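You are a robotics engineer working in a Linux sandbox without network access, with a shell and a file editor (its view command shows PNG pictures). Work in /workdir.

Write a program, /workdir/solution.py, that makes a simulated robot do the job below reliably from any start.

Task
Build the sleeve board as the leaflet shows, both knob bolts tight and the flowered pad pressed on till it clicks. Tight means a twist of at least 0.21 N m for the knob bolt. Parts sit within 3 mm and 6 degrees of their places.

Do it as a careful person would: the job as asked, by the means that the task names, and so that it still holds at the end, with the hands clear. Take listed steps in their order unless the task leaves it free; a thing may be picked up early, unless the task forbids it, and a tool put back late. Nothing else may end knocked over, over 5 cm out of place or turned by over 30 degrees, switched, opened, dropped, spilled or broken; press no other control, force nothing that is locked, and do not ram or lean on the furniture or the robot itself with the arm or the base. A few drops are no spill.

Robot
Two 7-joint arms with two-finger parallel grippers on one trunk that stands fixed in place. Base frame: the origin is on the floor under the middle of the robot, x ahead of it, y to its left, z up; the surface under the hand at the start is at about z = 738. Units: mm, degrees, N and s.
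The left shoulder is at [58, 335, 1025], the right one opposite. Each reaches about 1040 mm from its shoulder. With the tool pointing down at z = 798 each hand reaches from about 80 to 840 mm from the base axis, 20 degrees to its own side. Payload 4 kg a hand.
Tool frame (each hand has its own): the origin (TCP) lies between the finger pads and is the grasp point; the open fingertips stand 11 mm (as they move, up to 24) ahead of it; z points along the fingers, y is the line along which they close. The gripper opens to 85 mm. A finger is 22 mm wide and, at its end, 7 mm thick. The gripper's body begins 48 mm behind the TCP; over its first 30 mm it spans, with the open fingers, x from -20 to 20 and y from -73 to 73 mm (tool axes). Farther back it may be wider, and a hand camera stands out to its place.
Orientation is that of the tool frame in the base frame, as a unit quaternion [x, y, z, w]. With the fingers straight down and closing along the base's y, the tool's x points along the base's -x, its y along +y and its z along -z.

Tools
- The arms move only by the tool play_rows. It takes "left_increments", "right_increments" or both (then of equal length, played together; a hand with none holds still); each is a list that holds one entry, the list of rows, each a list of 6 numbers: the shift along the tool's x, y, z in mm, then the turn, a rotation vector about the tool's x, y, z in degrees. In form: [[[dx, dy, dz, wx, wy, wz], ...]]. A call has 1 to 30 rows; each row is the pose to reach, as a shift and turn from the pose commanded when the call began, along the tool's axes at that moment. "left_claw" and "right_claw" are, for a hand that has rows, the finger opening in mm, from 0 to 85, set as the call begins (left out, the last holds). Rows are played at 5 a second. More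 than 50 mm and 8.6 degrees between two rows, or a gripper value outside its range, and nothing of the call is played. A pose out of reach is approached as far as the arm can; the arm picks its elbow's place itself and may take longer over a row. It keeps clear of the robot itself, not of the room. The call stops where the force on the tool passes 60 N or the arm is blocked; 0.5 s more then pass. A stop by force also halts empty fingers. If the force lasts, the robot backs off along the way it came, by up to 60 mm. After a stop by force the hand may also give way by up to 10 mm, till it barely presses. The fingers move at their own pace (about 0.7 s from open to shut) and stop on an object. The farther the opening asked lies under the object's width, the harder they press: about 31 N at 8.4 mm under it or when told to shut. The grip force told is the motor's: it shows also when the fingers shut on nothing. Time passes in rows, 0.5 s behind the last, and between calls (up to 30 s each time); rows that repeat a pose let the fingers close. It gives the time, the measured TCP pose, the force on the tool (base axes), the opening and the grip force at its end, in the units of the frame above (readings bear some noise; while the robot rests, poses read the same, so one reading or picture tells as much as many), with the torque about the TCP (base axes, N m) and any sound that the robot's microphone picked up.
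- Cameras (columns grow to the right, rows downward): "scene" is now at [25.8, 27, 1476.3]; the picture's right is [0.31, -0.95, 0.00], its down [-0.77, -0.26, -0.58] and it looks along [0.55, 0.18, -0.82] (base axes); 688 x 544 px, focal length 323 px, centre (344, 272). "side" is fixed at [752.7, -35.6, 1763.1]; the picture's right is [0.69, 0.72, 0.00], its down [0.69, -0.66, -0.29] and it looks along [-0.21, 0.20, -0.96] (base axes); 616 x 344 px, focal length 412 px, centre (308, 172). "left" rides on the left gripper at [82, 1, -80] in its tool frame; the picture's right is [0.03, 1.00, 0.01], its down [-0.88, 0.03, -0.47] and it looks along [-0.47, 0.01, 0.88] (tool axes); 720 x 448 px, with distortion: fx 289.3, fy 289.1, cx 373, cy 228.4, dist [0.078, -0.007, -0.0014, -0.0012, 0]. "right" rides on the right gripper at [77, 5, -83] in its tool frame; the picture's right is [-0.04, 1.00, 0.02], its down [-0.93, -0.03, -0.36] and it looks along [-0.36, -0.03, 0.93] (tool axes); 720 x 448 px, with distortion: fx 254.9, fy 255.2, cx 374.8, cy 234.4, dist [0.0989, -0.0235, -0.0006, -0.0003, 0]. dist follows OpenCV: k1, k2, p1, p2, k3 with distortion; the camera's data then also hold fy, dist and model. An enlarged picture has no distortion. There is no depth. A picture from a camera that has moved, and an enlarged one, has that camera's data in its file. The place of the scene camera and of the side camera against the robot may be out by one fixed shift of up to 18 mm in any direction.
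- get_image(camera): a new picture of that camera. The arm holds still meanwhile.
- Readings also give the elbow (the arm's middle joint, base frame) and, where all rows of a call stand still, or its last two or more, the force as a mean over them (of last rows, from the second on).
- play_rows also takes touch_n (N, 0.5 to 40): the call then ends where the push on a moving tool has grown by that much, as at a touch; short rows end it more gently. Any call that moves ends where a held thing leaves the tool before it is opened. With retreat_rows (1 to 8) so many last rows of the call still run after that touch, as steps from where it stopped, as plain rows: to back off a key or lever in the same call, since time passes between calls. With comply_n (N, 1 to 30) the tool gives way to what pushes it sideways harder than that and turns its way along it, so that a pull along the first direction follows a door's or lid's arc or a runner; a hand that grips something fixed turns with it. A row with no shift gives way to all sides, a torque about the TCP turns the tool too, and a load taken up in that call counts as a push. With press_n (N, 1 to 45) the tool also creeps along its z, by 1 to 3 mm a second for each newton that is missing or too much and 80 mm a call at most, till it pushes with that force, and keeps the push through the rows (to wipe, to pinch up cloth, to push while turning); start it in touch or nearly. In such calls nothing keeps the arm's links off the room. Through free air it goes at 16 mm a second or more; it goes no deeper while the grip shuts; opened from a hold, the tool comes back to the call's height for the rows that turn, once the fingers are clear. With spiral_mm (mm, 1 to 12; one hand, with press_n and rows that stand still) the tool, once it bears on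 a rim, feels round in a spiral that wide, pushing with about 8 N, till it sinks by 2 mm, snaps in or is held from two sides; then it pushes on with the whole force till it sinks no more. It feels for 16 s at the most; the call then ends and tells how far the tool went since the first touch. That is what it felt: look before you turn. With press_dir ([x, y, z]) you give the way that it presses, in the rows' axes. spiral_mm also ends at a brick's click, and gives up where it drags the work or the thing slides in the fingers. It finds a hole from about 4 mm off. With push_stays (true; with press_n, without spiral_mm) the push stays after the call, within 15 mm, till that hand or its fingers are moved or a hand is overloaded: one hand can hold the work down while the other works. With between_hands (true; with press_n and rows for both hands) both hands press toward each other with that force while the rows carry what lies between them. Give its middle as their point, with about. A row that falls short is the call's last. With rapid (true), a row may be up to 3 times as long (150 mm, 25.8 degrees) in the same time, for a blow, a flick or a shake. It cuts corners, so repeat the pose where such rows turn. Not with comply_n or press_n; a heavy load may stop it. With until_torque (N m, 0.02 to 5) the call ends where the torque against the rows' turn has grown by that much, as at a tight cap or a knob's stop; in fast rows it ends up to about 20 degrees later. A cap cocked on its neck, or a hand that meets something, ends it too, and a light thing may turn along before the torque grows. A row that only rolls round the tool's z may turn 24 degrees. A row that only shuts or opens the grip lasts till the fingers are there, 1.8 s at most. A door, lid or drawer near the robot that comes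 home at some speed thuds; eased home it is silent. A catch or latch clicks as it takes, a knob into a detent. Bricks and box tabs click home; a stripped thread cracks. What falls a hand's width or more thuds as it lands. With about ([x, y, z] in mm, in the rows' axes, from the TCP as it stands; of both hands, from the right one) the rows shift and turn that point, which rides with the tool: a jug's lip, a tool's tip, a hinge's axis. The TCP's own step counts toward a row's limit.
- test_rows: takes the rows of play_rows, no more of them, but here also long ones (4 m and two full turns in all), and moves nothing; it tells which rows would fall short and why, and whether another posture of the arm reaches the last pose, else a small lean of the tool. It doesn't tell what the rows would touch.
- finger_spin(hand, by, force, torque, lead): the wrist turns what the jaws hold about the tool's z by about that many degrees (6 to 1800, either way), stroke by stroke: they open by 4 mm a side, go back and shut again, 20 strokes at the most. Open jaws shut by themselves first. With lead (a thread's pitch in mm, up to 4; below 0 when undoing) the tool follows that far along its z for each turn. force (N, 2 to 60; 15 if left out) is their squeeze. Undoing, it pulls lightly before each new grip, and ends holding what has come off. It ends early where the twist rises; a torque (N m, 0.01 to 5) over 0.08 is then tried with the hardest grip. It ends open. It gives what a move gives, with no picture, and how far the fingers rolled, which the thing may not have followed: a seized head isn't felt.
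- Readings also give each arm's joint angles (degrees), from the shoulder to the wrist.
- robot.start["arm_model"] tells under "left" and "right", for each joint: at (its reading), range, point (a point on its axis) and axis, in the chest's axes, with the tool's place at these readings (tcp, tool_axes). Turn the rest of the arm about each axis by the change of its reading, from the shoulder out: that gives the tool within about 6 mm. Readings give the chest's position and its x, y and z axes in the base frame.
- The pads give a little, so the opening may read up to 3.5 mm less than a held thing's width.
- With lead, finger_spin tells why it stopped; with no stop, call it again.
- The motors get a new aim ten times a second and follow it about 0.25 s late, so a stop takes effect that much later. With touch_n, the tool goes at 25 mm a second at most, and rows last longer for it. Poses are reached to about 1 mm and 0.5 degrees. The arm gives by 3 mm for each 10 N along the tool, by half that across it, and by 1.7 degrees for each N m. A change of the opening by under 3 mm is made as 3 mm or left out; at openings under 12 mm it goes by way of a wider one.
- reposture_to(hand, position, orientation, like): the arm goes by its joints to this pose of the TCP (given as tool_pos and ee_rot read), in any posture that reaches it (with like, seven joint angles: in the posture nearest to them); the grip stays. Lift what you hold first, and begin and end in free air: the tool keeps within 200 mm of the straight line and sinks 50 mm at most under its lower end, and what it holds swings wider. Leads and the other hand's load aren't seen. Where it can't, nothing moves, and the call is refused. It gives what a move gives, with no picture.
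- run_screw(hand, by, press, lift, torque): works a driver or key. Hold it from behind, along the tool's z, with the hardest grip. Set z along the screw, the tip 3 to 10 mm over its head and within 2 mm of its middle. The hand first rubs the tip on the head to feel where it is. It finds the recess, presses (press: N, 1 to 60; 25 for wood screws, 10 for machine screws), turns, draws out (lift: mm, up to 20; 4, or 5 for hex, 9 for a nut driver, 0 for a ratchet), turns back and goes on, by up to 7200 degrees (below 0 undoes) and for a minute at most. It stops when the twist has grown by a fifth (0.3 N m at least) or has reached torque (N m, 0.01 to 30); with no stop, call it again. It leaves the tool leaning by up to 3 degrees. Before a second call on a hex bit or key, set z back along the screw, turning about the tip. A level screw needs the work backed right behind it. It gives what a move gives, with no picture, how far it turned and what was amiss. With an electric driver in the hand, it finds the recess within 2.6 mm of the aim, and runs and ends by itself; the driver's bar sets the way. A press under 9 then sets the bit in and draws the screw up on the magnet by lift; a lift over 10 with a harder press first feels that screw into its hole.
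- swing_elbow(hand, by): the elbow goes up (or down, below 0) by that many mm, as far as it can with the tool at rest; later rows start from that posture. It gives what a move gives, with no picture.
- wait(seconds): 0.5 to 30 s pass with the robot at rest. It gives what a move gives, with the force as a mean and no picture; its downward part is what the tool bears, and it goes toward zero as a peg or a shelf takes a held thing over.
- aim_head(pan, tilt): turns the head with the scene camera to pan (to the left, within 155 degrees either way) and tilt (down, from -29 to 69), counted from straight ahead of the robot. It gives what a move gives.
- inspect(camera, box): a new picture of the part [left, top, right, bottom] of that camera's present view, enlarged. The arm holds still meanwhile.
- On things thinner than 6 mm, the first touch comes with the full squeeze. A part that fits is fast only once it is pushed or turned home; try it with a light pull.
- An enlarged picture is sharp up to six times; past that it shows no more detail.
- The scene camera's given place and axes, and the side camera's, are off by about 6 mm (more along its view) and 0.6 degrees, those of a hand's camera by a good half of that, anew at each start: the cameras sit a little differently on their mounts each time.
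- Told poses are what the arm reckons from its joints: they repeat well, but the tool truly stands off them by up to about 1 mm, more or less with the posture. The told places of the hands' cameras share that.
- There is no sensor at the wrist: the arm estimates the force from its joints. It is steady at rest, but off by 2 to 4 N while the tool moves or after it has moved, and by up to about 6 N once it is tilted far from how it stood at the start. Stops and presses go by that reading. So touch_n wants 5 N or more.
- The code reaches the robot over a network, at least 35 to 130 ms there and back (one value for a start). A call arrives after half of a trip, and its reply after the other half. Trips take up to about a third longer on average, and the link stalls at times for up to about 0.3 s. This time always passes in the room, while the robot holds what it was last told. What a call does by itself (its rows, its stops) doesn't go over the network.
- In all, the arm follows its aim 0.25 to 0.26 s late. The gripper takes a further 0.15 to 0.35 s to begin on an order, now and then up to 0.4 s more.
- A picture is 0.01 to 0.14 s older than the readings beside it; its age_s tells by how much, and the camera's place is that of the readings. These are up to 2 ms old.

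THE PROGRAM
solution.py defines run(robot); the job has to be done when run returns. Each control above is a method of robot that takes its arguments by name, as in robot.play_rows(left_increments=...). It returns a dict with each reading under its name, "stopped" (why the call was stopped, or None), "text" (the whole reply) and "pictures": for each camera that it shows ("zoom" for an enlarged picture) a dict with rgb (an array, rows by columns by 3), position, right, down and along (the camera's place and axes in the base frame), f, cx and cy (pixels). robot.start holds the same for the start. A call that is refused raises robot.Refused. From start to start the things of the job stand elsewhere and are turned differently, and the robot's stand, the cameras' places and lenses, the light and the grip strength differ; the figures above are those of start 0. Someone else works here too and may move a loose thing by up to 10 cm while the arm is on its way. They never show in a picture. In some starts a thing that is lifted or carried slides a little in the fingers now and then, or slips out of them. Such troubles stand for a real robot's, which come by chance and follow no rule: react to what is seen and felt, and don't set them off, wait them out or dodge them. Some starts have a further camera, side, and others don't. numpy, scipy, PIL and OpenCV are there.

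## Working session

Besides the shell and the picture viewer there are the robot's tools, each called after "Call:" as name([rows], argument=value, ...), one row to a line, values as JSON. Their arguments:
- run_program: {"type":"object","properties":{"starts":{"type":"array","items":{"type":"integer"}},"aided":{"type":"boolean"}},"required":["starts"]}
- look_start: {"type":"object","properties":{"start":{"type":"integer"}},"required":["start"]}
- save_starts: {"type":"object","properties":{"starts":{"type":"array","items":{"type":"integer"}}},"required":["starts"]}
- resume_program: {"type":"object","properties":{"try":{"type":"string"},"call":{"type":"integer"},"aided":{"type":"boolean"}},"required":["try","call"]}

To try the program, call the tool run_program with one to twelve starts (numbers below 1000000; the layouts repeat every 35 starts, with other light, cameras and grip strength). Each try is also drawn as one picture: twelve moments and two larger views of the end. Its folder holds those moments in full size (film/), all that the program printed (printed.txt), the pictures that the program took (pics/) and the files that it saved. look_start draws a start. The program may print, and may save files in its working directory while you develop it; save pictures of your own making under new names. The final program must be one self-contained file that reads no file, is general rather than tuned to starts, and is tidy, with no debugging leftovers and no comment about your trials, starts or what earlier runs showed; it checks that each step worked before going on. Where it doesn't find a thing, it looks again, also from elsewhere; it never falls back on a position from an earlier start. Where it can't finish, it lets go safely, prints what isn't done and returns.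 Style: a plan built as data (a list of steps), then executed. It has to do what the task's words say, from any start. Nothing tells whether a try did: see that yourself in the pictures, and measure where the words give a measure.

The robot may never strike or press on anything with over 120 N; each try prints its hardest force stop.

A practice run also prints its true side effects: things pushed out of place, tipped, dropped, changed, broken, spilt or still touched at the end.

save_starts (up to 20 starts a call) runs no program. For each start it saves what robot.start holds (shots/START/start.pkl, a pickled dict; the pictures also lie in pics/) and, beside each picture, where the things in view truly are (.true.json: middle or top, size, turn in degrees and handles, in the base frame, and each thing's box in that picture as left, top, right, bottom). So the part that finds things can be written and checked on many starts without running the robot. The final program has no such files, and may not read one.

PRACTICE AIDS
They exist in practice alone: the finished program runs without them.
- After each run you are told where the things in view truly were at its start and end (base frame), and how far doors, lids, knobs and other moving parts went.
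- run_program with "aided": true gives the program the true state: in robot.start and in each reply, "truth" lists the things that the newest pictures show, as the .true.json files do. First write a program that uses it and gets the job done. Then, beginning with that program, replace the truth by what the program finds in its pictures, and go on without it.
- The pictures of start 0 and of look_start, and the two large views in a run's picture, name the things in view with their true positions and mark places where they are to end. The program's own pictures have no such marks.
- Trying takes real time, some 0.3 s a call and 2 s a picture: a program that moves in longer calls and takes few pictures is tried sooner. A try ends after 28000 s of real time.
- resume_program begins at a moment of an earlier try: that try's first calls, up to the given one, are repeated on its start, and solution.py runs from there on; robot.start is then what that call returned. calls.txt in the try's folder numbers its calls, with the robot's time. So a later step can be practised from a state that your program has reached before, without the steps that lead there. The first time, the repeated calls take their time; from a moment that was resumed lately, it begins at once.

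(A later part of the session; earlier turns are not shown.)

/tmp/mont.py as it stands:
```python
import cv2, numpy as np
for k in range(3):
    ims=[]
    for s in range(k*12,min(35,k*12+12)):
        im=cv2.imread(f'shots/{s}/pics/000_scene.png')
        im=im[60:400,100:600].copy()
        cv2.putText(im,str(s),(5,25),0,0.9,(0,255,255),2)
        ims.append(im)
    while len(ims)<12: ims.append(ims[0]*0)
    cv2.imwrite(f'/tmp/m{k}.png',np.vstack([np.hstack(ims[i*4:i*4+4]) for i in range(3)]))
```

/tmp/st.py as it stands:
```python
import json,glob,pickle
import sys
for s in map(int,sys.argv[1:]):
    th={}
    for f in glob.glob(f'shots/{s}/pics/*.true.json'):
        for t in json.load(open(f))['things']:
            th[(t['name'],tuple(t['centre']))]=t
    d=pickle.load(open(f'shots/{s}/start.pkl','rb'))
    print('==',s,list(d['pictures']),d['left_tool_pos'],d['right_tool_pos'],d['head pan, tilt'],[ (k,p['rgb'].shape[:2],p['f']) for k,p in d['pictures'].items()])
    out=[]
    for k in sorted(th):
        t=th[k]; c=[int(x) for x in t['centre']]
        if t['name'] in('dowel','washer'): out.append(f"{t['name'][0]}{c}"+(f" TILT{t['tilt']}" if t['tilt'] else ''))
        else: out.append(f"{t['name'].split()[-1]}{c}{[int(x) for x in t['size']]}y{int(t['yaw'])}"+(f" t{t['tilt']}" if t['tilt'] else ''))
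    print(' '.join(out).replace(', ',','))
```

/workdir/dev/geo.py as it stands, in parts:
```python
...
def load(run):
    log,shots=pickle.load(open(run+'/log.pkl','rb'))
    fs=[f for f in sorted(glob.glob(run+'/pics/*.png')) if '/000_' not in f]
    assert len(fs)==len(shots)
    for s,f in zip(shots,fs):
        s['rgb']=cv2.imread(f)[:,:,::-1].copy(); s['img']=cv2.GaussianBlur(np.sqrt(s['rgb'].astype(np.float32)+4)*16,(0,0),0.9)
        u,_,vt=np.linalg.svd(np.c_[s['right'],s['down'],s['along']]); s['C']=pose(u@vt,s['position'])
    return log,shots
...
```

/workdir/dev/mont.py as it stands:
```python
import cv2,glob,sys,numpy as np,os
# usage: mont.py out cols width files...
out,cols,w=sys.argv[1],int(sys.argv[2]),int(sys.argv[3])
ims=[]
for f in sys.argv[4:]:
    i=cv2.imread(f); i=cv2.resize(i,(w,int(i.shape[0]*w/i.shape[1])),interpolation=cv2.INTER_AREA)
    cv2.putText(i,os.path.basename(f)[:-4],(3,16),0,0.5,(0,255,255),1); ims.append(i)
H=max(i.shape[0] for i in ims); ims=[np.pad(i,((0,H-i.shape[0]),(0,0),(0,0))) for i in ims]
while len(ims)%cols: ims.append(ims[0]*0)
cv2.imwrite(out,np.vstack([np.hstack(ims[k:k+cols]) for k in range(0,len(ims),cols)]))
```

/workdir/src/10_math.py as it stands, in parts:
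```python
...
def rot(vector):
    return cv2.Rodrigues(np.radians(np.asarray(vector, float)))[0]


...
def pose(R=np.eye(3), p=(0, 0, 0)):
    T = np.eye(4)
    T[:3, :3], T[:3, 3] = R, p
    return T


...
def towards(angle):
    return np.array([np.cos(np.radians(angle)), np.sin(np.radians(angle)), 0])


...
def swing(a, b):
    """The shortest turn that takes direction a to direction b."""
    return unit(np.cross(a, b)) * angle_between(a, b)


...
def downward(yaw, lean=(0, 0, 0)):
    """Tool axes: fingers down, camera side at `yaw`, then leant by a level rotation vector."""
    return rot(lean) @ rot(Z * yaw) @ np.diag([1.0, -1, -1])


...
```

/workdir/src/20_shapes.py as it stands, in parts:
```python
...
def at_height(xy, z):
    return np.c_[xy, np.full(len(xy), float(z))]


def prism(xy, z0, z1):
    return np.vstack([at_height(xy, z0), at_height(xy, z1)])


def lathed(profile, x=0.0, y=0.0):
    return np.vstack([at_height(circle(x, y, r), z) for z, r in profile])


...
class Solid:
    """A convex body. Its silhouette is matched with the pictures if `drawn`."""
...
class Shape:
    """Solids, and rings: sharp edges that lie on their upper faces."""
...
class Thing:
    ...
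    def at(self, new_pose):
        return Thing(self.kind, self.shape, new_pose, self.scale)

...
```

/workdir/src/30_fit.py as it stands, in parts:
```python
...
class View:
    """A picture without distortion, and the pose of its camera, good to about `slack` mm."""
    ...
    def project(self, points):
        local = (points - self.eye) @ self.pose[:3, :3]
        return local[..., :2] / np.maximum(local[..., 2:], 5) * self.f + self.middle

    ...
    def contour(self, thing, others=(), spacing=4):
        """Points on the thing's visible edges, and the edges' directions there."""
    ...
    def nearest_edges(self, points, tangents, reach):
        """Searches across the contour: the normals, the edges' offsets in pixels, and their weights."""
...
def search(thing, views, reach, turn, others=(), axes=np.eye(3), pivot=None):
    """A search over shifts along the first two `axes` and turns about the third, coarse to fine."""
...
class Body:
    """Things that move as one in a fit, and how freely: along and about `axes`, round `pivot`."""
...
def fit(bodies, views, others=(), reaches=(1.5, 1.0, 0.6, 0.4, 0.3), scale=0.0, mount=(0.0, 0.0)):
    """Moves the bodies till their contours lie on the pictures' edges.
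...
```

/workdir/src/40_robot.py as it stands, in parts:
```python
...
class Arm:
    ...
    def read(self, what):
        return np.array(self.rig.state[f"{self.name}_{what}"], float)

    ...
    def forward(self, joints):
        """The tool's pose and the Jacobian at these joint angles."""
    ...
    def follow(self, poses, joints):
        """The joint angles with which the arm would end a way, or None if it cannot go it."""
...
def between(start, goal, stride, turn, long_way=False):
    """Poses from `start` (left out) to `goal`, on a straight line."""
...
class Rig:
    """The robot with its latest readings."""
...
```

View /workdir/start0/pics/000_scene.png

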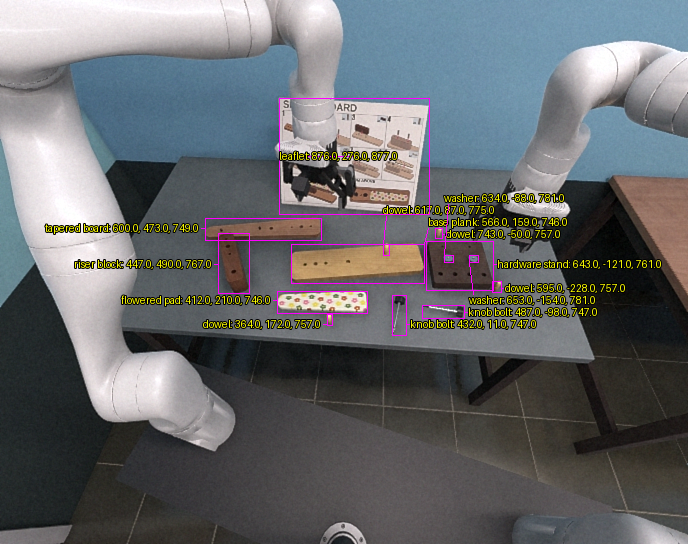

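```bash
cd /workdir; cat dev/exp_base.py dev/e4.py; python3 - <<'E'
import pickle
d=pickle.load(open('shots/17/start.pkl','rb'))
print({k:v for k,v in d.items() if k not in('pictures','text')})
E
cat runs/012_start17/printed.txt; cat runs/012_start17/calls.txt | cut -c1-200
```

```text
import pickle,time
class Bot:
    def __init__(s,robot,corr):
        s.r=robot; s.st=robot.start; s.n=0; s.corr={h:pose(rot(c[3:]),c[:3]) for h,c in corr.items()}; s.corr['scene']=np.eye(4); s.views=[]; s.cam={}
        for h in('left','right','scene'):
            p=s.call('get_image',camera=h)['pictures'][h]; s.cam[h]=(inverse(s.T(h))@told_pose(p),p['f'],p['cx'],p['cy'],p['rgb'].shape)
    def call(s,name,**k):
        s.n+=1; r=getattr(s.r,name)(**k)
        if 'left_tool_pos' in r: s.st=r
        if 'truth' in r: s.truth=r['truth']
        return r
    def T(s,h): return np.eye(4) if h=='scene' else pose(Rotation.from_quat(s.st[h+'_ee_rot']).as_matrix(),s.st[h+'_tool_pos'])
    def move(s,h,T,step=40,turn=8,claw=None,hold=0,way=0,**k):
        T0=s.T(h); (y0,l0),(y1,l1)=yaw_and_lean(T0),yaw_and_lean(T); c=0
        dy=wrap(y1-y0)
        j7=s.st[h+'_joint angles'][6]+dy*(-1 if h=='left' else 1)
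        if abs(j7)>175: dy-=360*np.sign(dy)
        n=max(1,int(np.ceil(max(norm(T[:3,3]-T0[:3,3])/step,(abs(dy)+norm(l1-l0))/turn))))
        P=[pose(downward(y0+dy*i/n,l0+(l1-l0)*i/n),T0[:3,3]+(T[:3,3]-T0[:3,3])*i/n) for i in range(1,n+1)]+[T]*hold
        for a in range(0,len(P),20):
            I=inverse(s.T(h)); kk={h+'_increments':[[[*map(float,(I@p)[:3,3]),*map(float,rotvec(I@p))] for p in P[a:a+20]]],**k}
            if claw is not None: kk[h+'_claw']=claw
            r=s.call('play_rows',**kk)
            if r['stopped']: break
        return r
    def settle(s,h,T,n=3):
        o=[]
        for i in range(n+1):
            e=s.T(h)[:3,3]-T[:3,3]; a=norm(rotvec(inverse(T)@s.T(h))); o.append('%.2f/%.2f'%(norm(e),a))
            if i==n or (norm(e)<0.2 and a<0.15): break
            s.move(h,T)
        print('  settle',o)
    def still(s,h,n=1,claw=None,**k):
        kk={h+'_increments':[[[0]*6]*n],**k}
        if claw is not None: kk[h+'_claw']=claw
        return s.call('play_rows',**kk)
    def view(s,h,P,z):
        M,f,cx,cy,(H,W,_)=s.cam[h]; q=apply(inverse(s.T(h)@M),P); u=f*q[0]/q[2]+cx; v=f*q[1]/q[2]+cy
        w,hh=W/2/z,H/2/z; u=np.clip(u,w,W-w); v=np.clip(v,hh,H-hh)
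        p=s.call('inspect',camera=h,box=[float(x) for x in(u-w,v-hh,u+w,v+hh)])['pictures']['zoom']
        hands=[Thing('hand',Shape([Solid(box(*b)) for b in hand_boxes(s.st[a+'_opening'],s.cam[a][0][:3,3])[:(-1 if a==h else None)]]),s.T(a)) for a in('left','right')]
        v=View(p,s.corr[h],15 if h=='scene' else .2,hands); v.n=s.n; s.views.append((s.n,h,p,s.st)); return v
    def draw(s,v,things):
        im=v.rgb.copy()
        for t in things:
            for a,b in v.project(v.contour(t,things)[0]): im[int(round(b)),int(round(a))]=(0,255,0)
        cv2.imwrite('fit_%03d.png'%v.n,im[:,:,::-1])
    def brief(s,h,tag=''):
        r=s.st
        ex=[l for l in r['text'].split('\n') if not l.startswith(('left_','right_','chest','head pan','clock','left joints','right joints'))]
        print(s.n,tag,r.get('clock'),r[h+'_tool_pos'],'F',r[h+'_ft_force'],'M',r[h+'_torque'],'o',r[h+'_opening'],r[h+'_gripper_force'],ex)
    def tr(s,name): return [(t['centre'],t['yaw'],t['tilt'],t['foot_top_z']) for t in s.truth if name in t['name']]
    def save(s): pickle.dump(s.views,open('views.pkl','wb'))
np.set_printoptions(precision=2,suppress=True,linewidth=200)
CORR0={'left':[-0.48,-0.01,3.86,-0.09,-0.02,-0.29],'right':[-4.17,-1.4,-9.06,-0.13,0,0.05]}
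S=0.99; TZ=737.2
def mk(k,x,y,yaw=0,z=TZ): return Thing(k,SHAPES[k],flat(x,y,z,yaw),S)
def show(t): return '%s %s yaw %.2f tilt %.2f'%(t.kind,t.pose[:3,3],heading(t.pose[:3,0]),t.tilt)
def rel(b,h,d,n=1,hold=0,**k):
    d=b.T(h)[:3,:3].T@np.array(d,float); rows=[[*map(float,d*i/n),0,0,0] for i in range(1,n+1)]
    return b.call('play_rows',**{h+'_increments':[rows+rows[-1:]*hold]},**k)
def nudge(b,h,T,n=6,tol=.35):
    o=[]
    for i in range(n+1):
        e=T[:3,3]-b.T(h)[:3,3]; o.append(round(float(norm(e[:2])),2))
        if norm(e[:2])<tol or i==n: break
        rel(b,h,e*.7)
    print('  nudge',o)
def get_dowel(b,h,R,x,y,z,up=24):
    d=mk('dowel',x,y,0,z)
    b.move(h,pose(R,[*b.T(h)[:2,3],920])); b.move(h,pose(R,[x,y,920]),claw=40); b.move(h,pose(R,np.array([x,y,z+20])-R[:,2]*60))
    v=b.view(h,d.centre,4); sc=search(d,[v],6,0); fit([Body([d],(3,3,0.1),(0,0,0))],[v])
    G=pose(R,d.point([0,0,up+8])-R[:,2]*(fingertip(12)-8))
    b.move(h,G,step=15); nudge(b,h,G); b.still(h,1,claw=0); r=inverse(b.T(h))@d.pose
    b.move(h,shifted(G,Z*120),step=20)
    return d,r
def jac(b,h):
    m=ARM[h]; q=b.st[h+'_joint angles']; R=np.eye(3); t=np.array(b.st['chest position']); P=[];A=[]
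    for i in range(7):
        p=np.array(m['point'][i]); a=unit(m['axis'][i]); P.append(R@p+t); A.append(R@a)
        Ri=rot(a*(q[i]-m['at'][i])); t=t+R@(p-Ri@p); R=R@Ri
    return np.cross(A,R@m['tcp']+t-np.array(P)).T
def give(b,h):
    J=jac(b,h); R=b.T(h)[:3,:3]
    return J@np.diag([1/2e6]*4+[1/5e5]*3)@J.T+R@np.diag([.15,.15,.3])@R.T
def push(b,h,T0,depth,fmax,df=4,n=40):
    o=[]
    for i in range(n):
        e=T0[:3,3]-b.T(h)[:3,3]; e[2]=0
        r=rel(b,h,-give(b,h)@Z*df+e*.8,hold=1); p=b.T(h)[:3,3]-T0[:3,3]; F=b.st[h+'_ft_force']
        o.append('%.1f,%.1f,%.1f:%.0f,%.0f,%.0f'%(*p,*F))
        ex=[l for l in r['text'].split('\n') if not l.startswith(('left_','right_','chest','head pan','clock','left joints','right joints'))]
        if any('mean' not in l for l in ex): o.append(str(ex)+str([k for k in r if not k.startswith(('left','right'))]))
        if F[2]>fmax or -p[2]>depth: break
    print('  push',' | '.join(o))
ARM={'left': {'at': [-22.55, 30.88, -59.31, 83.63, 26.6, 80.41, 142.45], 'range': [[-175.0, 175.0], [-126.0, 126.0], [-175.0, 175.0], [2.0, 145.0], [-175.0, 175.0], [-117.0, 117.0], [-175.0, 175.0]], 'point': [[60.0, 330.0, -128.4], [57.9, 335.0, 0.0], [155.2, 382.3, 180.6], [251.8, 418.9, 363.9], [411.8, 288.9, 332.3], [494.6, 225.2, 314.9], [494.7, 224.9, 147.4]], 'axis': [[0.0, 0.0, -1.0], [-0.3835, 0.9235, 0.0], [0.474, 0.1968, 0.8583], [0.4858, 0.7544, -0.4413], [0.7825, -0.6004, -0.165], [0.6088, 0.7933, 0.0004], [0.0014, -0.0006, -1.0]], 'slides': [False, False, False, False, False, False, False], 'tcp': [494.9, 224.8, 5.4], 'tool_axes': [[-1.0, -0.0007, -0.0014], [-0.0007, 1.0, -0.0006], [0.0014, -0.0006, -1.0]]}, 'right': {'at': [-0.95, 32.74, -38.14, 78.01, 20.14, 76.02, 142.42], 'range': [[-175.0, 175.0], [-126.0, 126.0], [-175.0, 175.0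], [2.0, 145.0], [-175.0, 175.0], [-117.0, 117.0], [-175.0, 175.0]], 'point': [[60.0, -330.0, -128.4], [59.9, -335.4, 0.0], [173.6, -343.6, 177.0], [284.1, -340.5, 356.1], [441.2, -212.1, 307.9], [522.6, -149.3, 282.4], [522.6, -149.2, 114.9]], 'axis': [[0.0, 0.0, 1.0], [0.0166, 0.9999, 0.0], [-0.5407, 0.009, -0.8412], [-0.5064, 0.795, 0.334], [-0.7694, -0.5915, 0.2413], [-0.6095, 0.7928, -0.0002], [-0.0004, 0.0, 1.0]], 'slides': [False, False, False, False, False, False, False], 'tcp': [522.6, -149.2, -27.1], 'tool_axes': [[-1.0, 0.0004, -0.0004], [0.0004, 1.0, 0.0], [0.0004, 0.0, -1.0]]}}
def unload(b,h): rel(b,h,give(b,h)@Z*max(0,b.st[h+'_ft_force'][2]-2),2)
def finger_push(b,h,R,top,depth,fmax):
    b.still(h,1,claw=0); T0=pose(R,top+Z*24.1); b.move(h,shifted(T0,Z*15)); b.move(h,shifted(T0,Z*1),step=8); nudge(b,h,T0@pose(p=[0,0,-1]),2)
    push(b,h,T0,depth,fmax,6); unload(b,h); rel(b,h,Z*40,4)
def run(robot):
    print(robot.start.keys())
    b=Bot(robot,CORR0); h='left'
    plank=mk('plank',508.41,295.59,-67.34); riser=mk('riser',497.94,531,-141.15); board=mk('board',655.13,335.57,111.73)
    def tr(n): b.call('get_image',camera=h); return b.tr(n)
    def place(t,gx,top,depth,opening,z0,zhome,flip,px,name):
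        R=downward(heading(t.pose[:3,0])+flip); G=pose(R,t.point([gx,0,top-depth])+Z*fingertip(opening-22))
        b.move(h,pose(b.T(h)[:3,:3],[*b.T(h)[:2,3],950]),claw=opening); b.move(h,pose(R,[*G[:2,3],950])); b.move(h,G,step=15); nudge(b,h,G,2); b.still(h,1,claw=0); b.brief(h,'grip')
        r=inverse(b.T(h))@t.pose; b.move(h,shifted(G,Z*(z0+30)),step=15); b.brief(h,'lifted')
        goal=lambda dz:shifted(plank.pose,Z*(z0*S+dz))@inverse(r)
        b.move(h,goal(30),step=25,turn=6); b.move(h,goal(8),step=10)
        t.pose=b.T(h)@r; print(show(t),tr(name)); 
        vs=[b.view(h,t.centre,1.2),b.view('scene',t.centre,5),b.view('right',t.centre,4)]
        for v in vs[1:]:
            p2=plank.at(plank.pose); search(p2,[v],24 if v.slack>5 else 3,0,[t],axes=v.pose[:3,:3].T); v.pose=shifted(v.pose,plank.centre-p2.centre); v.slack=max(v.slack,1)
        fit([Body([plank],(1,1,.1),(0,0,.3)),Body([t],(2,2,2),(2,2,2))],vs); print(show(plank),show(t),[(match(plank,[v],[t]),match(t,[v])) for v in vs],[v.pose[:3,3]-v.told[:3,3] for v in vs])
        for v in vs: b.draw(v,[plank,t])
        r=inverse(b.T(h))@t.pose
        b.move(h,goal(1)); nudge(b,h,goal(1),3)
        push(b,h,goal(0),z0-zhome-1,15); print(tr(name)); unload(b,h)
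        b.still(h,3,claw=opening); b.move(h,goal(45)); print('released',tr(name))
        zt=b.tr(name)[0][3][1]-(8 if name=='board' else 0); P=plank.point([px,0,0]); P[2]=zt
        finger_push(b,h,b.T(h)[:3,:3],P,40,52); print('pushed',tr(name))
    b.move('right',pose(downward(80,[45,-10,0]),[380,-250,900]))
    place(riser,67,60,25,66,44,18,0,77.5,'riser')
    R=downward(-20)
    b.move('right',pose(downward(0),[300,-500,1000]))
    for (x,y,z),hx in (((743,-50,TZ),30),((595,-228,TZ),125)):
        R=downward(-35)@rot([0,25,0])
        d,r=get_dowel(b,h,R,x,y,z,20)
        goal=lambda dz:pose(d.pose[:3,:3],plank.point([hx,0,78])+Z*dz)@inverse(r)
        b.move(h,goal(45)); b.move(h,goal(6),step=20); 
        b.move(h,goal(1)); nudge(b,h,goal(1),3)
        def td(): return min(tr('dowel'),key=lambda t:norm(np.array(t[0])-plank.point([hx,0,85])))
        push(b,h,goal(0),12,15); print(td()); unload(b,h)
        b.still(h,3,claw=30); b.move(h,goal(40)); print('released',td())
        P=plank.point([hx,0,0]); P[2]=td()[3][1]; b.move(h,pose(downward(-20),P+Z*60)); finger_push(b,h,downward(-20),P,40,50); print('pushed',td())
    b.move('right',pose(downward(80,[45,-10,0]),[380,-250,900]))
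    place(board,133,16,14,85,92,78,180,77.5,'board')
    b.save()
{'stopped': None, 'clock': 0.0, 'left_tool_pos': [525.7, 341.6, 1037.1], 'left_ee_rot': [0.001, 1.0, 0.001, 0.0], 'left_ft_force': [0.0, 0.0, 0.0], 'left_torque': [0.0, 0.0, 0.0], 'left_opening': 85.3, 'left_gripper_force': 0.1, 'left_joint angles': [25.0, 25.0, 41.2, 81.4, -16.3, 79.6, -163.5], 'left_elbow': [226.9, 259.9, 1404.1], 'right_tool_pos': [520.5, -156.3, 1007.6], 'right_ee_rot': [0.0, 1.0, 0.001, 0.0], 'right_ft_force': [0.0, 0.0, 0.0], 'right_torque': [0.0, 0.0, 0.0], 'right_opening': 85.3, 'right_gripper_force': 0.1, 'right_joint angles': [-2.4, 31.9, -39.2, 77.7, 20.0, 77.3, 143.1], 'right_elbow': [279.1, -346.0, 1384.1], 'chest position': [-0.0, -0.1, 1024.6], 'chest axes': [[1.0, 0.0001, 0.0], [-0.0001, 1.0, 0.0], [0.0, 0.0, 1.0]], 'head pan, tilt': [-3.6, 55.5], 'arm_model': {'left': {'at': [24.99, 24.97, 41.19, 81.42, -16.3, 79.64, -163.5], 'range': [[-175.0, 175.0], [-126.0, 126.0], [-175.0, 175.0], [2.0, 145.0], [-175.0, 175.0], [-117.0, 117.0], [-175.0, 175.0]], 'point': [[60.0, 330.0, -128.4], [62.3, 334.9, 0.0], [145.5, 303.1, 190.7], [227.4, 259.7, 379.7], [425.5, 311.8, 340.6], [525.5, 341.2, 321.7], [525.6, 341.3, 154.2]], 'axis': [[0.0, 0.0, -1.0], [0.4224, 0.9064, 0.0], [0.3826, -0.1783, 0.9065], [-0.2233, 0.9343, 0.278], [0.9436, 0.2787, -0.1788], [-0.283, 0.9591, 0.0019], [0.0004, 0.0021, -1.0]], 'slides': [False, False, False, False, False, False, False], 'tcp': [525.6, 341.6, 12.2], 'tool_axes': [[-1.0, 0.001, -0.0004], [0.001, 1.0, 0.0021], [0.0004, 0.0021, -1.0]]}, 'right': {'at': [-2.41, 31.94, -39.22, 77.66, 19.98, 77.35, 143.1], 'range': [[-175.0, 175.0], [-126.0, 126.0], [-175.0, 175.0], [2.0, 145.0], [-175.0, 175.0], [-117.0, 117.0], [-175.0, 175.0]], 'point': [[60.0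, -330.0, -128.4], [59.8, -335.4, 0.0], [170.7, -346.4, 178.5], [278.7, -346.0, 359.2], [438.2, -219.0, 315.6], [520.8, -156.8, 292.4], [520.6, -156.5, 125.0]], 'axis': [[0.0, 0.0, 1.0], [0.0421, 0.9991, 0.0], [-0.5286, 0.0223, -0.8486], [-0.5034, 0.7966, 0.3346], [-0.7806, -0.5853, 0.219], [-0.5997, 0.8002, 0.0012], [0.0007, -0.001, 1.0]], 'slides': [False, False, False, False, False, False, False], 'tcp': [520.5, -156.4, -17.1], 'tool_axes': [[-1.0, 0.0008, 0.0007], [0.0008, 1.0, 0.001], [-0.0007, 0.001, -1.0]]}}}
left True None
Traceback (most recent call last):
  File "solution.py", line 734, in call
    reply = getattr(self.robot, control)(**arguments)
Refused: row 1 steps farther than a row can; nothing moved

The above exception was the direct cause of the following exception:

Traceback (most recent call last):
  File "solution.py", line 759, in run
    print(arm.name,lw,q); print(arm.play(path),arm.read('joint angles'),arm.read('elbow'))
                                ~~~~~~~~^^^^^^
  File "solution.py", line 680, in play
    stopped = self.rig.call("play_rows", **{f"{self.name}_increments": [rows]}, **options)["stopped"]
              ~~~~~~~~~~~~~^^^^^^^^^^^^^^^^^^^^^^^^^^^^^^^^^^^^^^^^^^^^^^^^^^^^^^^^^^^^^^^
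  File "solution.py", line 736, in call
    raise Trouble(f"{control} was refused: {refusal}") from refusal
<run_path>.Trouble: play_rows was refused: row 1 steps farther than a row can; nothing moved
1 0.1 s get_image
2 0.1 s get_image
3 0.2 s get_image
4 3.8 s play_rows
```

```bash
cd /workdir; cat > dev/off.py <<'E'
"""offline helpers: load modules, fake robot from a saved start"""
import glob,pickle,sys,time
import numpy as np
np.set_printoptions(precision=2,suppress=True,linewidth=200)
def load(upto='99'):
    import types
    m=types.ModuleType('sol'); sys.modules['sol']=m
    for f in sorted(glob.glob('/workdir/src/*.py')):
        if f.split('/')[-1][:2]<=upto: exec(compile(open(f).read(),f,'exec'),m.__dict__)
    return m
class Fake:
    class Refused(Exception): pass
    def __init__(s,n): s.start=pickle.load(open(f'/workdir/shots/{n}/start.pkl','rb'))
    def get_image(s,camera): return {'pictures':{camera:s.start['pictures'][camera]}}
E
python3 - <<'E'
import sys; sys.path.insert(0,'dev')
from off import *
m=load(); globals().update({k:v for k,v in m.__dict__.items() if not k.startswith('__')})
rig=Rig(Fake(17))
for arm in rig.arms:
    az=-62*arm.side
    W=pose(downward(az+180,swing(-Z,-Z+0.5*towards(az))),(330,500*arm.side,1100))
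    T=arm.tool; up=pose(T[:3,:3],(430,T[1,3],1090))
    print(arm.forward(arm.read('joint angles'))[0],T)
    for lw in(False,True):
        path=between(T,up,40,8)+between(up,W,40,8,lw); q=arm.read('joint angles')
        for i,p in enumerate(path):
            q2=arm.follow([p],q)
            if q2 is None: print('fail',i,len(path),q); break
            q=q2
        else: print('ok',q)
E
```

```text
[[  -1.      0.      0.    525.94]
 [   0.      1.      0.    341.55]
 [  -0.      0.     -1.   1036.7 ]
 [   0.      0.      0.      1.  ]] [[  -1.     0.     0.   525.7]
 [   0.     1.     0.   341.6]
 [   0.     0.    -1.  1037.1]
 [   0.     0.     0.     1. ]]
fail 2 15 [  31.     14.49   43.02   88.21   -9.83   81.2  -167.26]
fail 2 44 [  31.     14.49   43.02   88.21   -9.83   81.2  -167.26]
[[  -1.      0.      0.    520.56]
 [   0.      1.      0.   -156.56]
 [  -0.      0.     -1.   1007.58]
 [   0.      0.      0.      1.  ]] [[  -1.     0.     0.   520.5]
 [   0.     1.     0.  -156.3]
 [   0.     0.    -1.  1007.6]
 [   0.     0.     0.     1. ]]
fail 6 16 [-23.28   9.6  -45.72  90.76   3.99  79.09 167.86]
ok [-51.01   6.63   4.71  95.46 -23.84  91.   -59.88]
```

```bash
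cd /workdir; ls runs/006_start0 runs/006_start0/pics | head -80; python3 -c "
import json
print(json.load(open('shots/17/pics/000_scene.true.json')))" 2>/dev/null || ls shots/17/pics
```

```text
runs/006_start0:
calls.txt
film
film.png
log.pkl
pics
printed.txt
solution.py
x.pkl

runs/006_start0/pics:
000_left.json
000_left.png
000_right.json
000_right.png
000_scene.json
000_scene.png
000_side.json
000_side.png
002_zoom.json
002_zoom.png
004_zoom.json
004_zoom.png
007_zoom.json
007_zoom.png
009_zoom.json
009_zoom.png
011_zoom.json
011_zoom.png
014_zoom.json
014_zoom.png
016_zoom.json
016_zoom.png
018_zoom.json
018_zoom.png
021_zoom.json
021_zoom.png
023_zoom.json
023_zoom.png
025_zoom.json
025_zoom.png
028_zoom.json
028_zoom.png
030_zoom.json
030_zoom.png
032_zoom.json
032_zoom.png
035_zoom.json
035_zoom.png
037_zoom.json
037_zoom.png
039_zoom.json
039_zoom.png
042_zoom.json
042_zoom.png
044_zoom.json
044_zoom.png
047_zoom.json
047_zoom.png
049_zoom.json
049_zoom.png
052_zoom.json
052_zoom.png
054_zoom.json
054_zoom.png
056_zoom.json
056_zoom.png
059_zoom.json
059_zoom.png
061_zoom.json
061_zoom.png
064_zoom.json
064_zoom.png
066_zoom.json
066_zoom.png
070_zoom.json
070_zoom.png
072_zoom.json
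072_zoom.png
075_zoom.json
{'time_s': 0.0, 'things': [{'name': 'base plank', 'centre': [652.0, 139.0, 748.0], 'size': [374.0, 98.0, 18.0], 'yaw': -87.0, 'tilt': 0, 'foot_top_z': [740.0, 757.0], 'box': [209, 220, 349, 262]}, {'name': 'riser block', 'centre': [670.0, 387.0, 769.0], 'size': [175.0, 43.0, 59.0], 'yaw': 177.0, 'tilt': 0, 'foot_top_z': [740.0, 799.0], 'box': [168, 205, 206, 268]}, {'name': 'tapered board', 'centre': [762.0, 150.0, 751.0], 'size': [354.0, 73.0, 24.0], 'yaw': -94.0, 'tilt': 0, 'foot_top_z': [740.0, 763.0], 'box': [216, 202, 338, 223]}, {'name': 'dowel', 'centre': [714.0, 73.0, 756.0], 'size': [12.0, 12.0, 39.0], 'yaw': -49.0, 'tilt': 47, 'foot_top_z': [737.0, 776.0]}, {'name': 'dowel', 'centre': [532.0, -29.0, 759.0], 'size': [12.0, 12.0, 39.0], 'yaw': -83.0, 'tilt': 0, 'foot_top_z': [740.0, 779.0], 'box': [341, 264, 346, 275]}, {'name': 'dowel', 'centre': [590.0, -69.0, 759.0], 'size': [12.0, 12.0, 39.0], 'yaw': 118.0, 'tilt': 0, 'foot_top_z': [740.0, 779.0], 'box': [355, 245, 360, 257]}, {'name': 'dowel', 'centre': [794.0, -118.0, 759.0], 'size': [12.0, 12.0, 39.0], 'yaw': 111.0, 'tilt': 0, 'foot_top_z': [740.0, 779.0], 'box': [366, 191, 370, 203]}, {'name': 'washer', 'centre': [641.0, -160.0, 782.0], 'size': [24.0, 24.0, 3.0], 'yaw': 94.0, 'tilt': 0, 'foot_top_z': [781.0, 784.0], 'box': [385, 226, 394, 233]}, {'name': 'washer', 'centre': [652.0, -228.0, 782.0], 'size': [24.0, 24.0, 3.0], 'yaw': -70.0, 'tilt': 0, 'foot_top_z': [781.0, 784.0], 'box': [409, 221, 418, 228]}, {'name': 'flowered pad', 'centre': [531.0, 90.0, 748.0], 'size': [236.0, 62.0, 18.0], 'yaw': -76.0, 'tilt': 0, 'foot_top_z': [740.0, 757.0], 'box': [250, 258, 342, 297]}, {'name': 'knob bolt', 'centre': [736.0, -246.0, 749.0], 'size': [30.0, 30.0, 105.0], 'yaw': 147.0, 'tilt':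 82, 'foot_top_z': [724.0, 775.0], 'box': [395, 206, 432, 216]}, {'name': 'knob bolt', 'centre': [705.0, -363.0, 749.0], 'size': [30.0, 30.0, 105.0], 'yaw': 65.0, 'tilt': 82, 'foot_top_z': [723.0, 775.0], 'box': [451, 205, 463, 232]}, {'name': 'hardware stand', 'centre': [646.0, -194.0, 763.0], 'size': [157.0, 148.0, 47.0], 'yaw': -81.0, 'tilt': 0, 'foot_top_z': [740.0, 787.0], 'box': [366, 207, 438, 263]}]}
```

```bash
cd /workdir; ls runs/006_start0/pics/*zoom.png | tail -12; python3 dev/mont.py /tmp/m.png 3 440 $(ls runs/006_start0/pics/*zoom.png | tail -9)
```

```text
runs/006_start0/pics/082_zoom.png
runs/006_start0/pics/084_zoom.png
runs/006_start0/pics/086_zoom.png
runs/006_start0/pics/089_zoom.png
runs/006_start0/pics/091_zoom.png
runs/006_start0/pics/093_zoom.png
runs/006_start0/pics/096_zoom.png
runs/006_start0/pics/098_zoom.png
runs/006_start0/pics/101_zoom.png
runs/006_start0/pics/103_zoom.png
runs/006_start0/pics/105_zoom.png
runs/006_start0/pics/108_zoom.png
```

View /tmp/m.png

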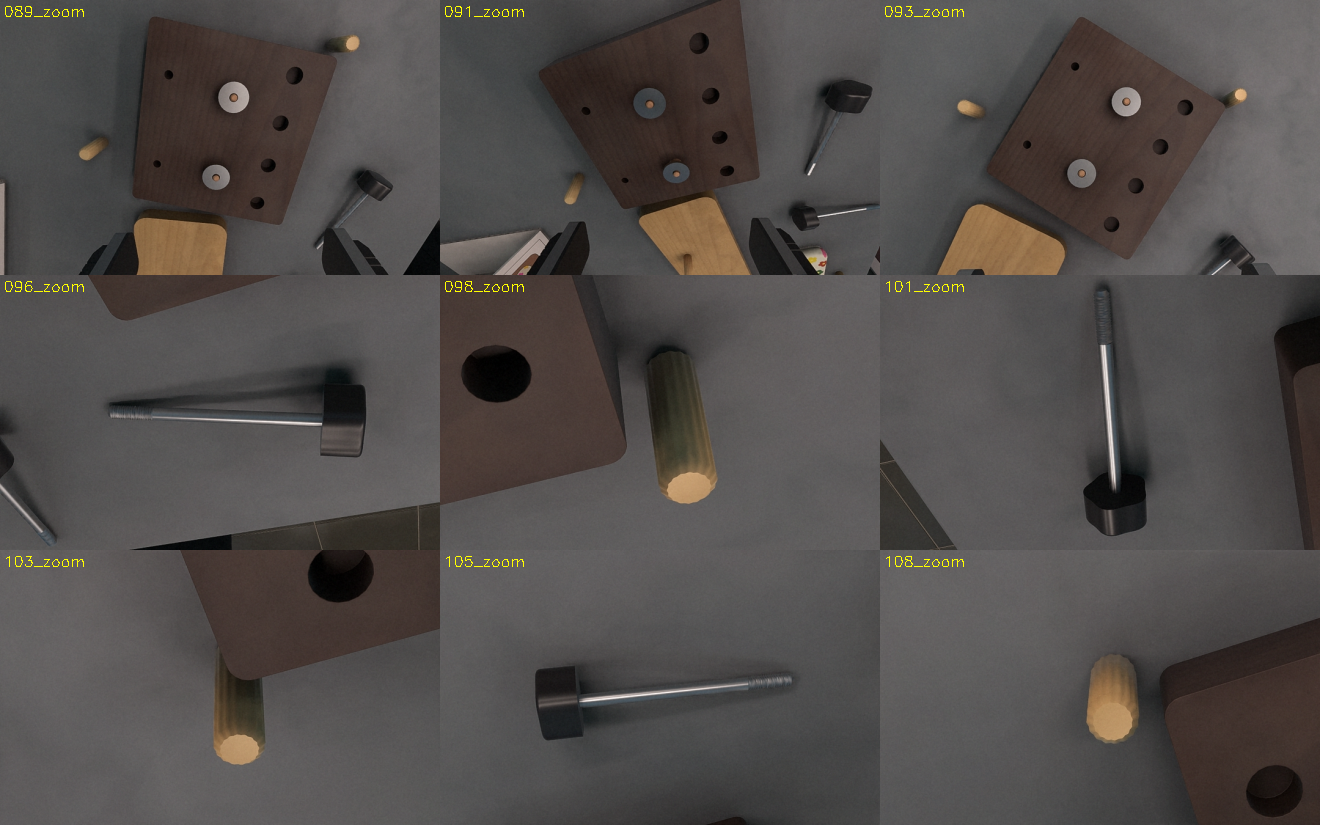

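```bash
cd /workdir; cat >> dev/off.py <<'E'
def use(g,upto='99'):
    m=load(upto); g.update({k:v for k,v in m.__dict__.items() if not k.startswith('__')}); return m
def pic(path):
    import json,cv2
    d=json.load(open(path+'.json')); d['rgb']=cv2.imread(path+'.png')[:,:,::-1].copy(); return d
def draw(v,things,k=1,col=(0,255,0)):
    import cv2
    im=cv2.resize(np.clip(v.rgb,0,255).astype(np.uint8),None,fx=k,fy=k,interpolation=cv2.INTER_CUBIC)
    for t in things:
        for a,b in (v.project(v.contour(t,things)[0])+.5)*k-.5: im[int(round(b)),int(round(a))]=col
    return im[:,:,::-1].copy()
E
cat runs/006_start0/pics/096_zoom.json; python3 /tmp/st.py 0; python3 - <<'E'
import sys; sys.path.insert(0,'dev')
from off import *
m=use(globals())
c=[-4.17,-1.4,-9.06,-0.13,0,0.05]; C=pose(rot(c[3:]),c[:3])
vs=[View(pic('runs/006_start0/pics/%03d_zoom'%n),C,0.2,[]) for n in (89,91,96,101,105)]
def bolt(L,H,R,A,r=2.9,ch=1.0):
    t=np.arange(40)*2*np.pi/40
    lob=lambda d:np.c_[np.cos(t),np.sin(t)]*(R-d-A+A*np.cos(5*t))[:,None]
    return Shape([Solid(lathed(((0,r-.6),(0.8,r),(L,r)))),Solid(np.vstack([prism(lob(0),L,L+H-ch),at_height(lob(ch),L+H)]))])
def mk(x,y,yaw,sh):
    R=rot(Z*yaw)@rot(Y*82.2); return Thing('bolt',sh,pose(R,np.array([x,y,747.2])-R[:,2]*52.5),0.99)
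def res(b):
    o=[]
    for v in vs:
        p,t=v.contour(b)
        if len(p):
            n,off,w=v.nearest_edges(p,t,3); o+=list(np.where(w>.1,np.minimum(abs(off),1.5),1.5))
    return np.mean(o)
bs=[]
for x,y in((432,11),(487,-98)):
    best=None
    for yaw in range(0,360,20):
        b=mk(x,y,yaw,bolt(88,18,15,1)); s=search(b,vs[2:],4,10)
        if best is None or s>best[0]: best=(s,b)
    b=best[1]; cands=[]
    for ph in range(0,72,12):
        c=b.at(b.pose@pose(rot(Z*ph))); fit([Body([c],(2,2,2),(3,3,15),axes=c.pose[:3,:3])],vs); cands.append((res(c),c))
    b=min(cands,key=lambda c:c[0])[1]; print(best[0],[round(c[0],2) for c in cands],b.centre,b.tilt); bs.append(b)
P=np.array([88,18,15,1,2.9,1.]); 
def ev(P):
    sh=bolt(*P); o=[]
    for v in vs: v.pose=v.told@C
    cs=[Thing('bolt',sh,b.pose,.99) for b in bs]
    fit([Body([c],(2,2,2),(3,3,15),axes=c.pose[:3,:3]) for c in cs],vs); return res(cs[1]),cs
e,bs=ev(P)
for st in (1,1,.5,.25):
    for i,d in enumerate([1,1,.5,.3,.1,.5]):
        for sg in(1,-1):
            Q=P.copy(); Q[i]+=sg*d*st
            if Q[i]<=0: continue
            e2,cs=ev(Q)
            if e2<e: e,P,bs=e2,Q,cs; break
    print(P,e,[(b.centre,b.tilt) for b in bs])
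cv2.imwrite('/tmp/m.png',np.vstack([np.hstack([draw(v,bs) for v in vs[1:3]]),np.hstack([draw(v,bs) for v in vs[3:]])]))
E
```

```text
{"position": [644.6, -106.2, 900.3], "right": [-0.0512, -0.9987, 0.0009], "down": [-0.6242, 0.0327, 0.7806], "along": [-0.7795, 0.0394, -0.6252], "f": 905.3, "cx": 359.9, "cy": 311.2, "age_s": 0.037}== 0 ['scene', 'right', 'left', 'side'] [495.1, 224.6, 1030.2] [522.4, -149.5, 997.6] [18.3, 54.7] [('scene', (544, 688), 322.8), ('right', (448, 720), 254.9), ('left', (448, 720), 289.3), ('side', (344, 616), 412.0)]
plank[566,159,746][376,99,18]y-67 d[364,172,757] d[595,-228,757] d[617,87,775] d[743,-50,757] pad[412,210,746][237,63,18]y108 stand[643,-121,761][158,148,47]y-74 bolt[432,11,747][30,30,105]y-177 t82 bolt[487,-98,747][30,30,105]y92 t82 leaflet[876,276,877][440,202,278]y-79 block[447,490,767][176,44,59]y-141 board[600,473,749][356,73,24]y112 w[634,-88,781] w[653,-154,781]
0.5475864399913564 [np.float64(0.91), np.float64(0.92), np.float64(0.92), np.float64(0.88), np.float64(0.94), np.float64(0.93)] [435.38   6.52 746.82] 82.4350781373536
0.46796559652119285 [np.float64(0.66), np.float64(0.84), np.float64(0.83), np.float64(0.71), np.float64(0.64), np.float64(0.63)] [487.66 -98.73 746.3 ] 82.26697861418468
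[88.  18.  15.   1.3  2.8  1.5] 0.5913258204058938 [(array([436.92,   5.75, 748.16]), np.float64(82.64187967677819)), (array([487.83, -98.72, 746.94]), np.float64(82.16749368512147))]
[88.  18.  15.   1.3  2.8  1. ] 0.5900276384094559 [(array([436.59,   5.89, 748.1 ]), np.float64(82.99384363998685)), (array([487.81, -98.61, 746.81]), np.float64(82.19422233079838))]
[88.   18.   15.    1.3   2.8   1.25] 0.58633427315166 [(array([436.58,   5.89, 748.37]), np.float64(83.27497580114898)), (array([487.82, -98.67, 746.87]), np.float64(82.17802577795837))]
[87.75 18.   15.    1.23  2.8   1.25] 0.5780647965012994 [(array([436.61,   5.89, 748.39]), np.float64(83.41143269510538)), (array([487.84, -98.74, 746.97]), np.float64(82.23639064151726))]
```

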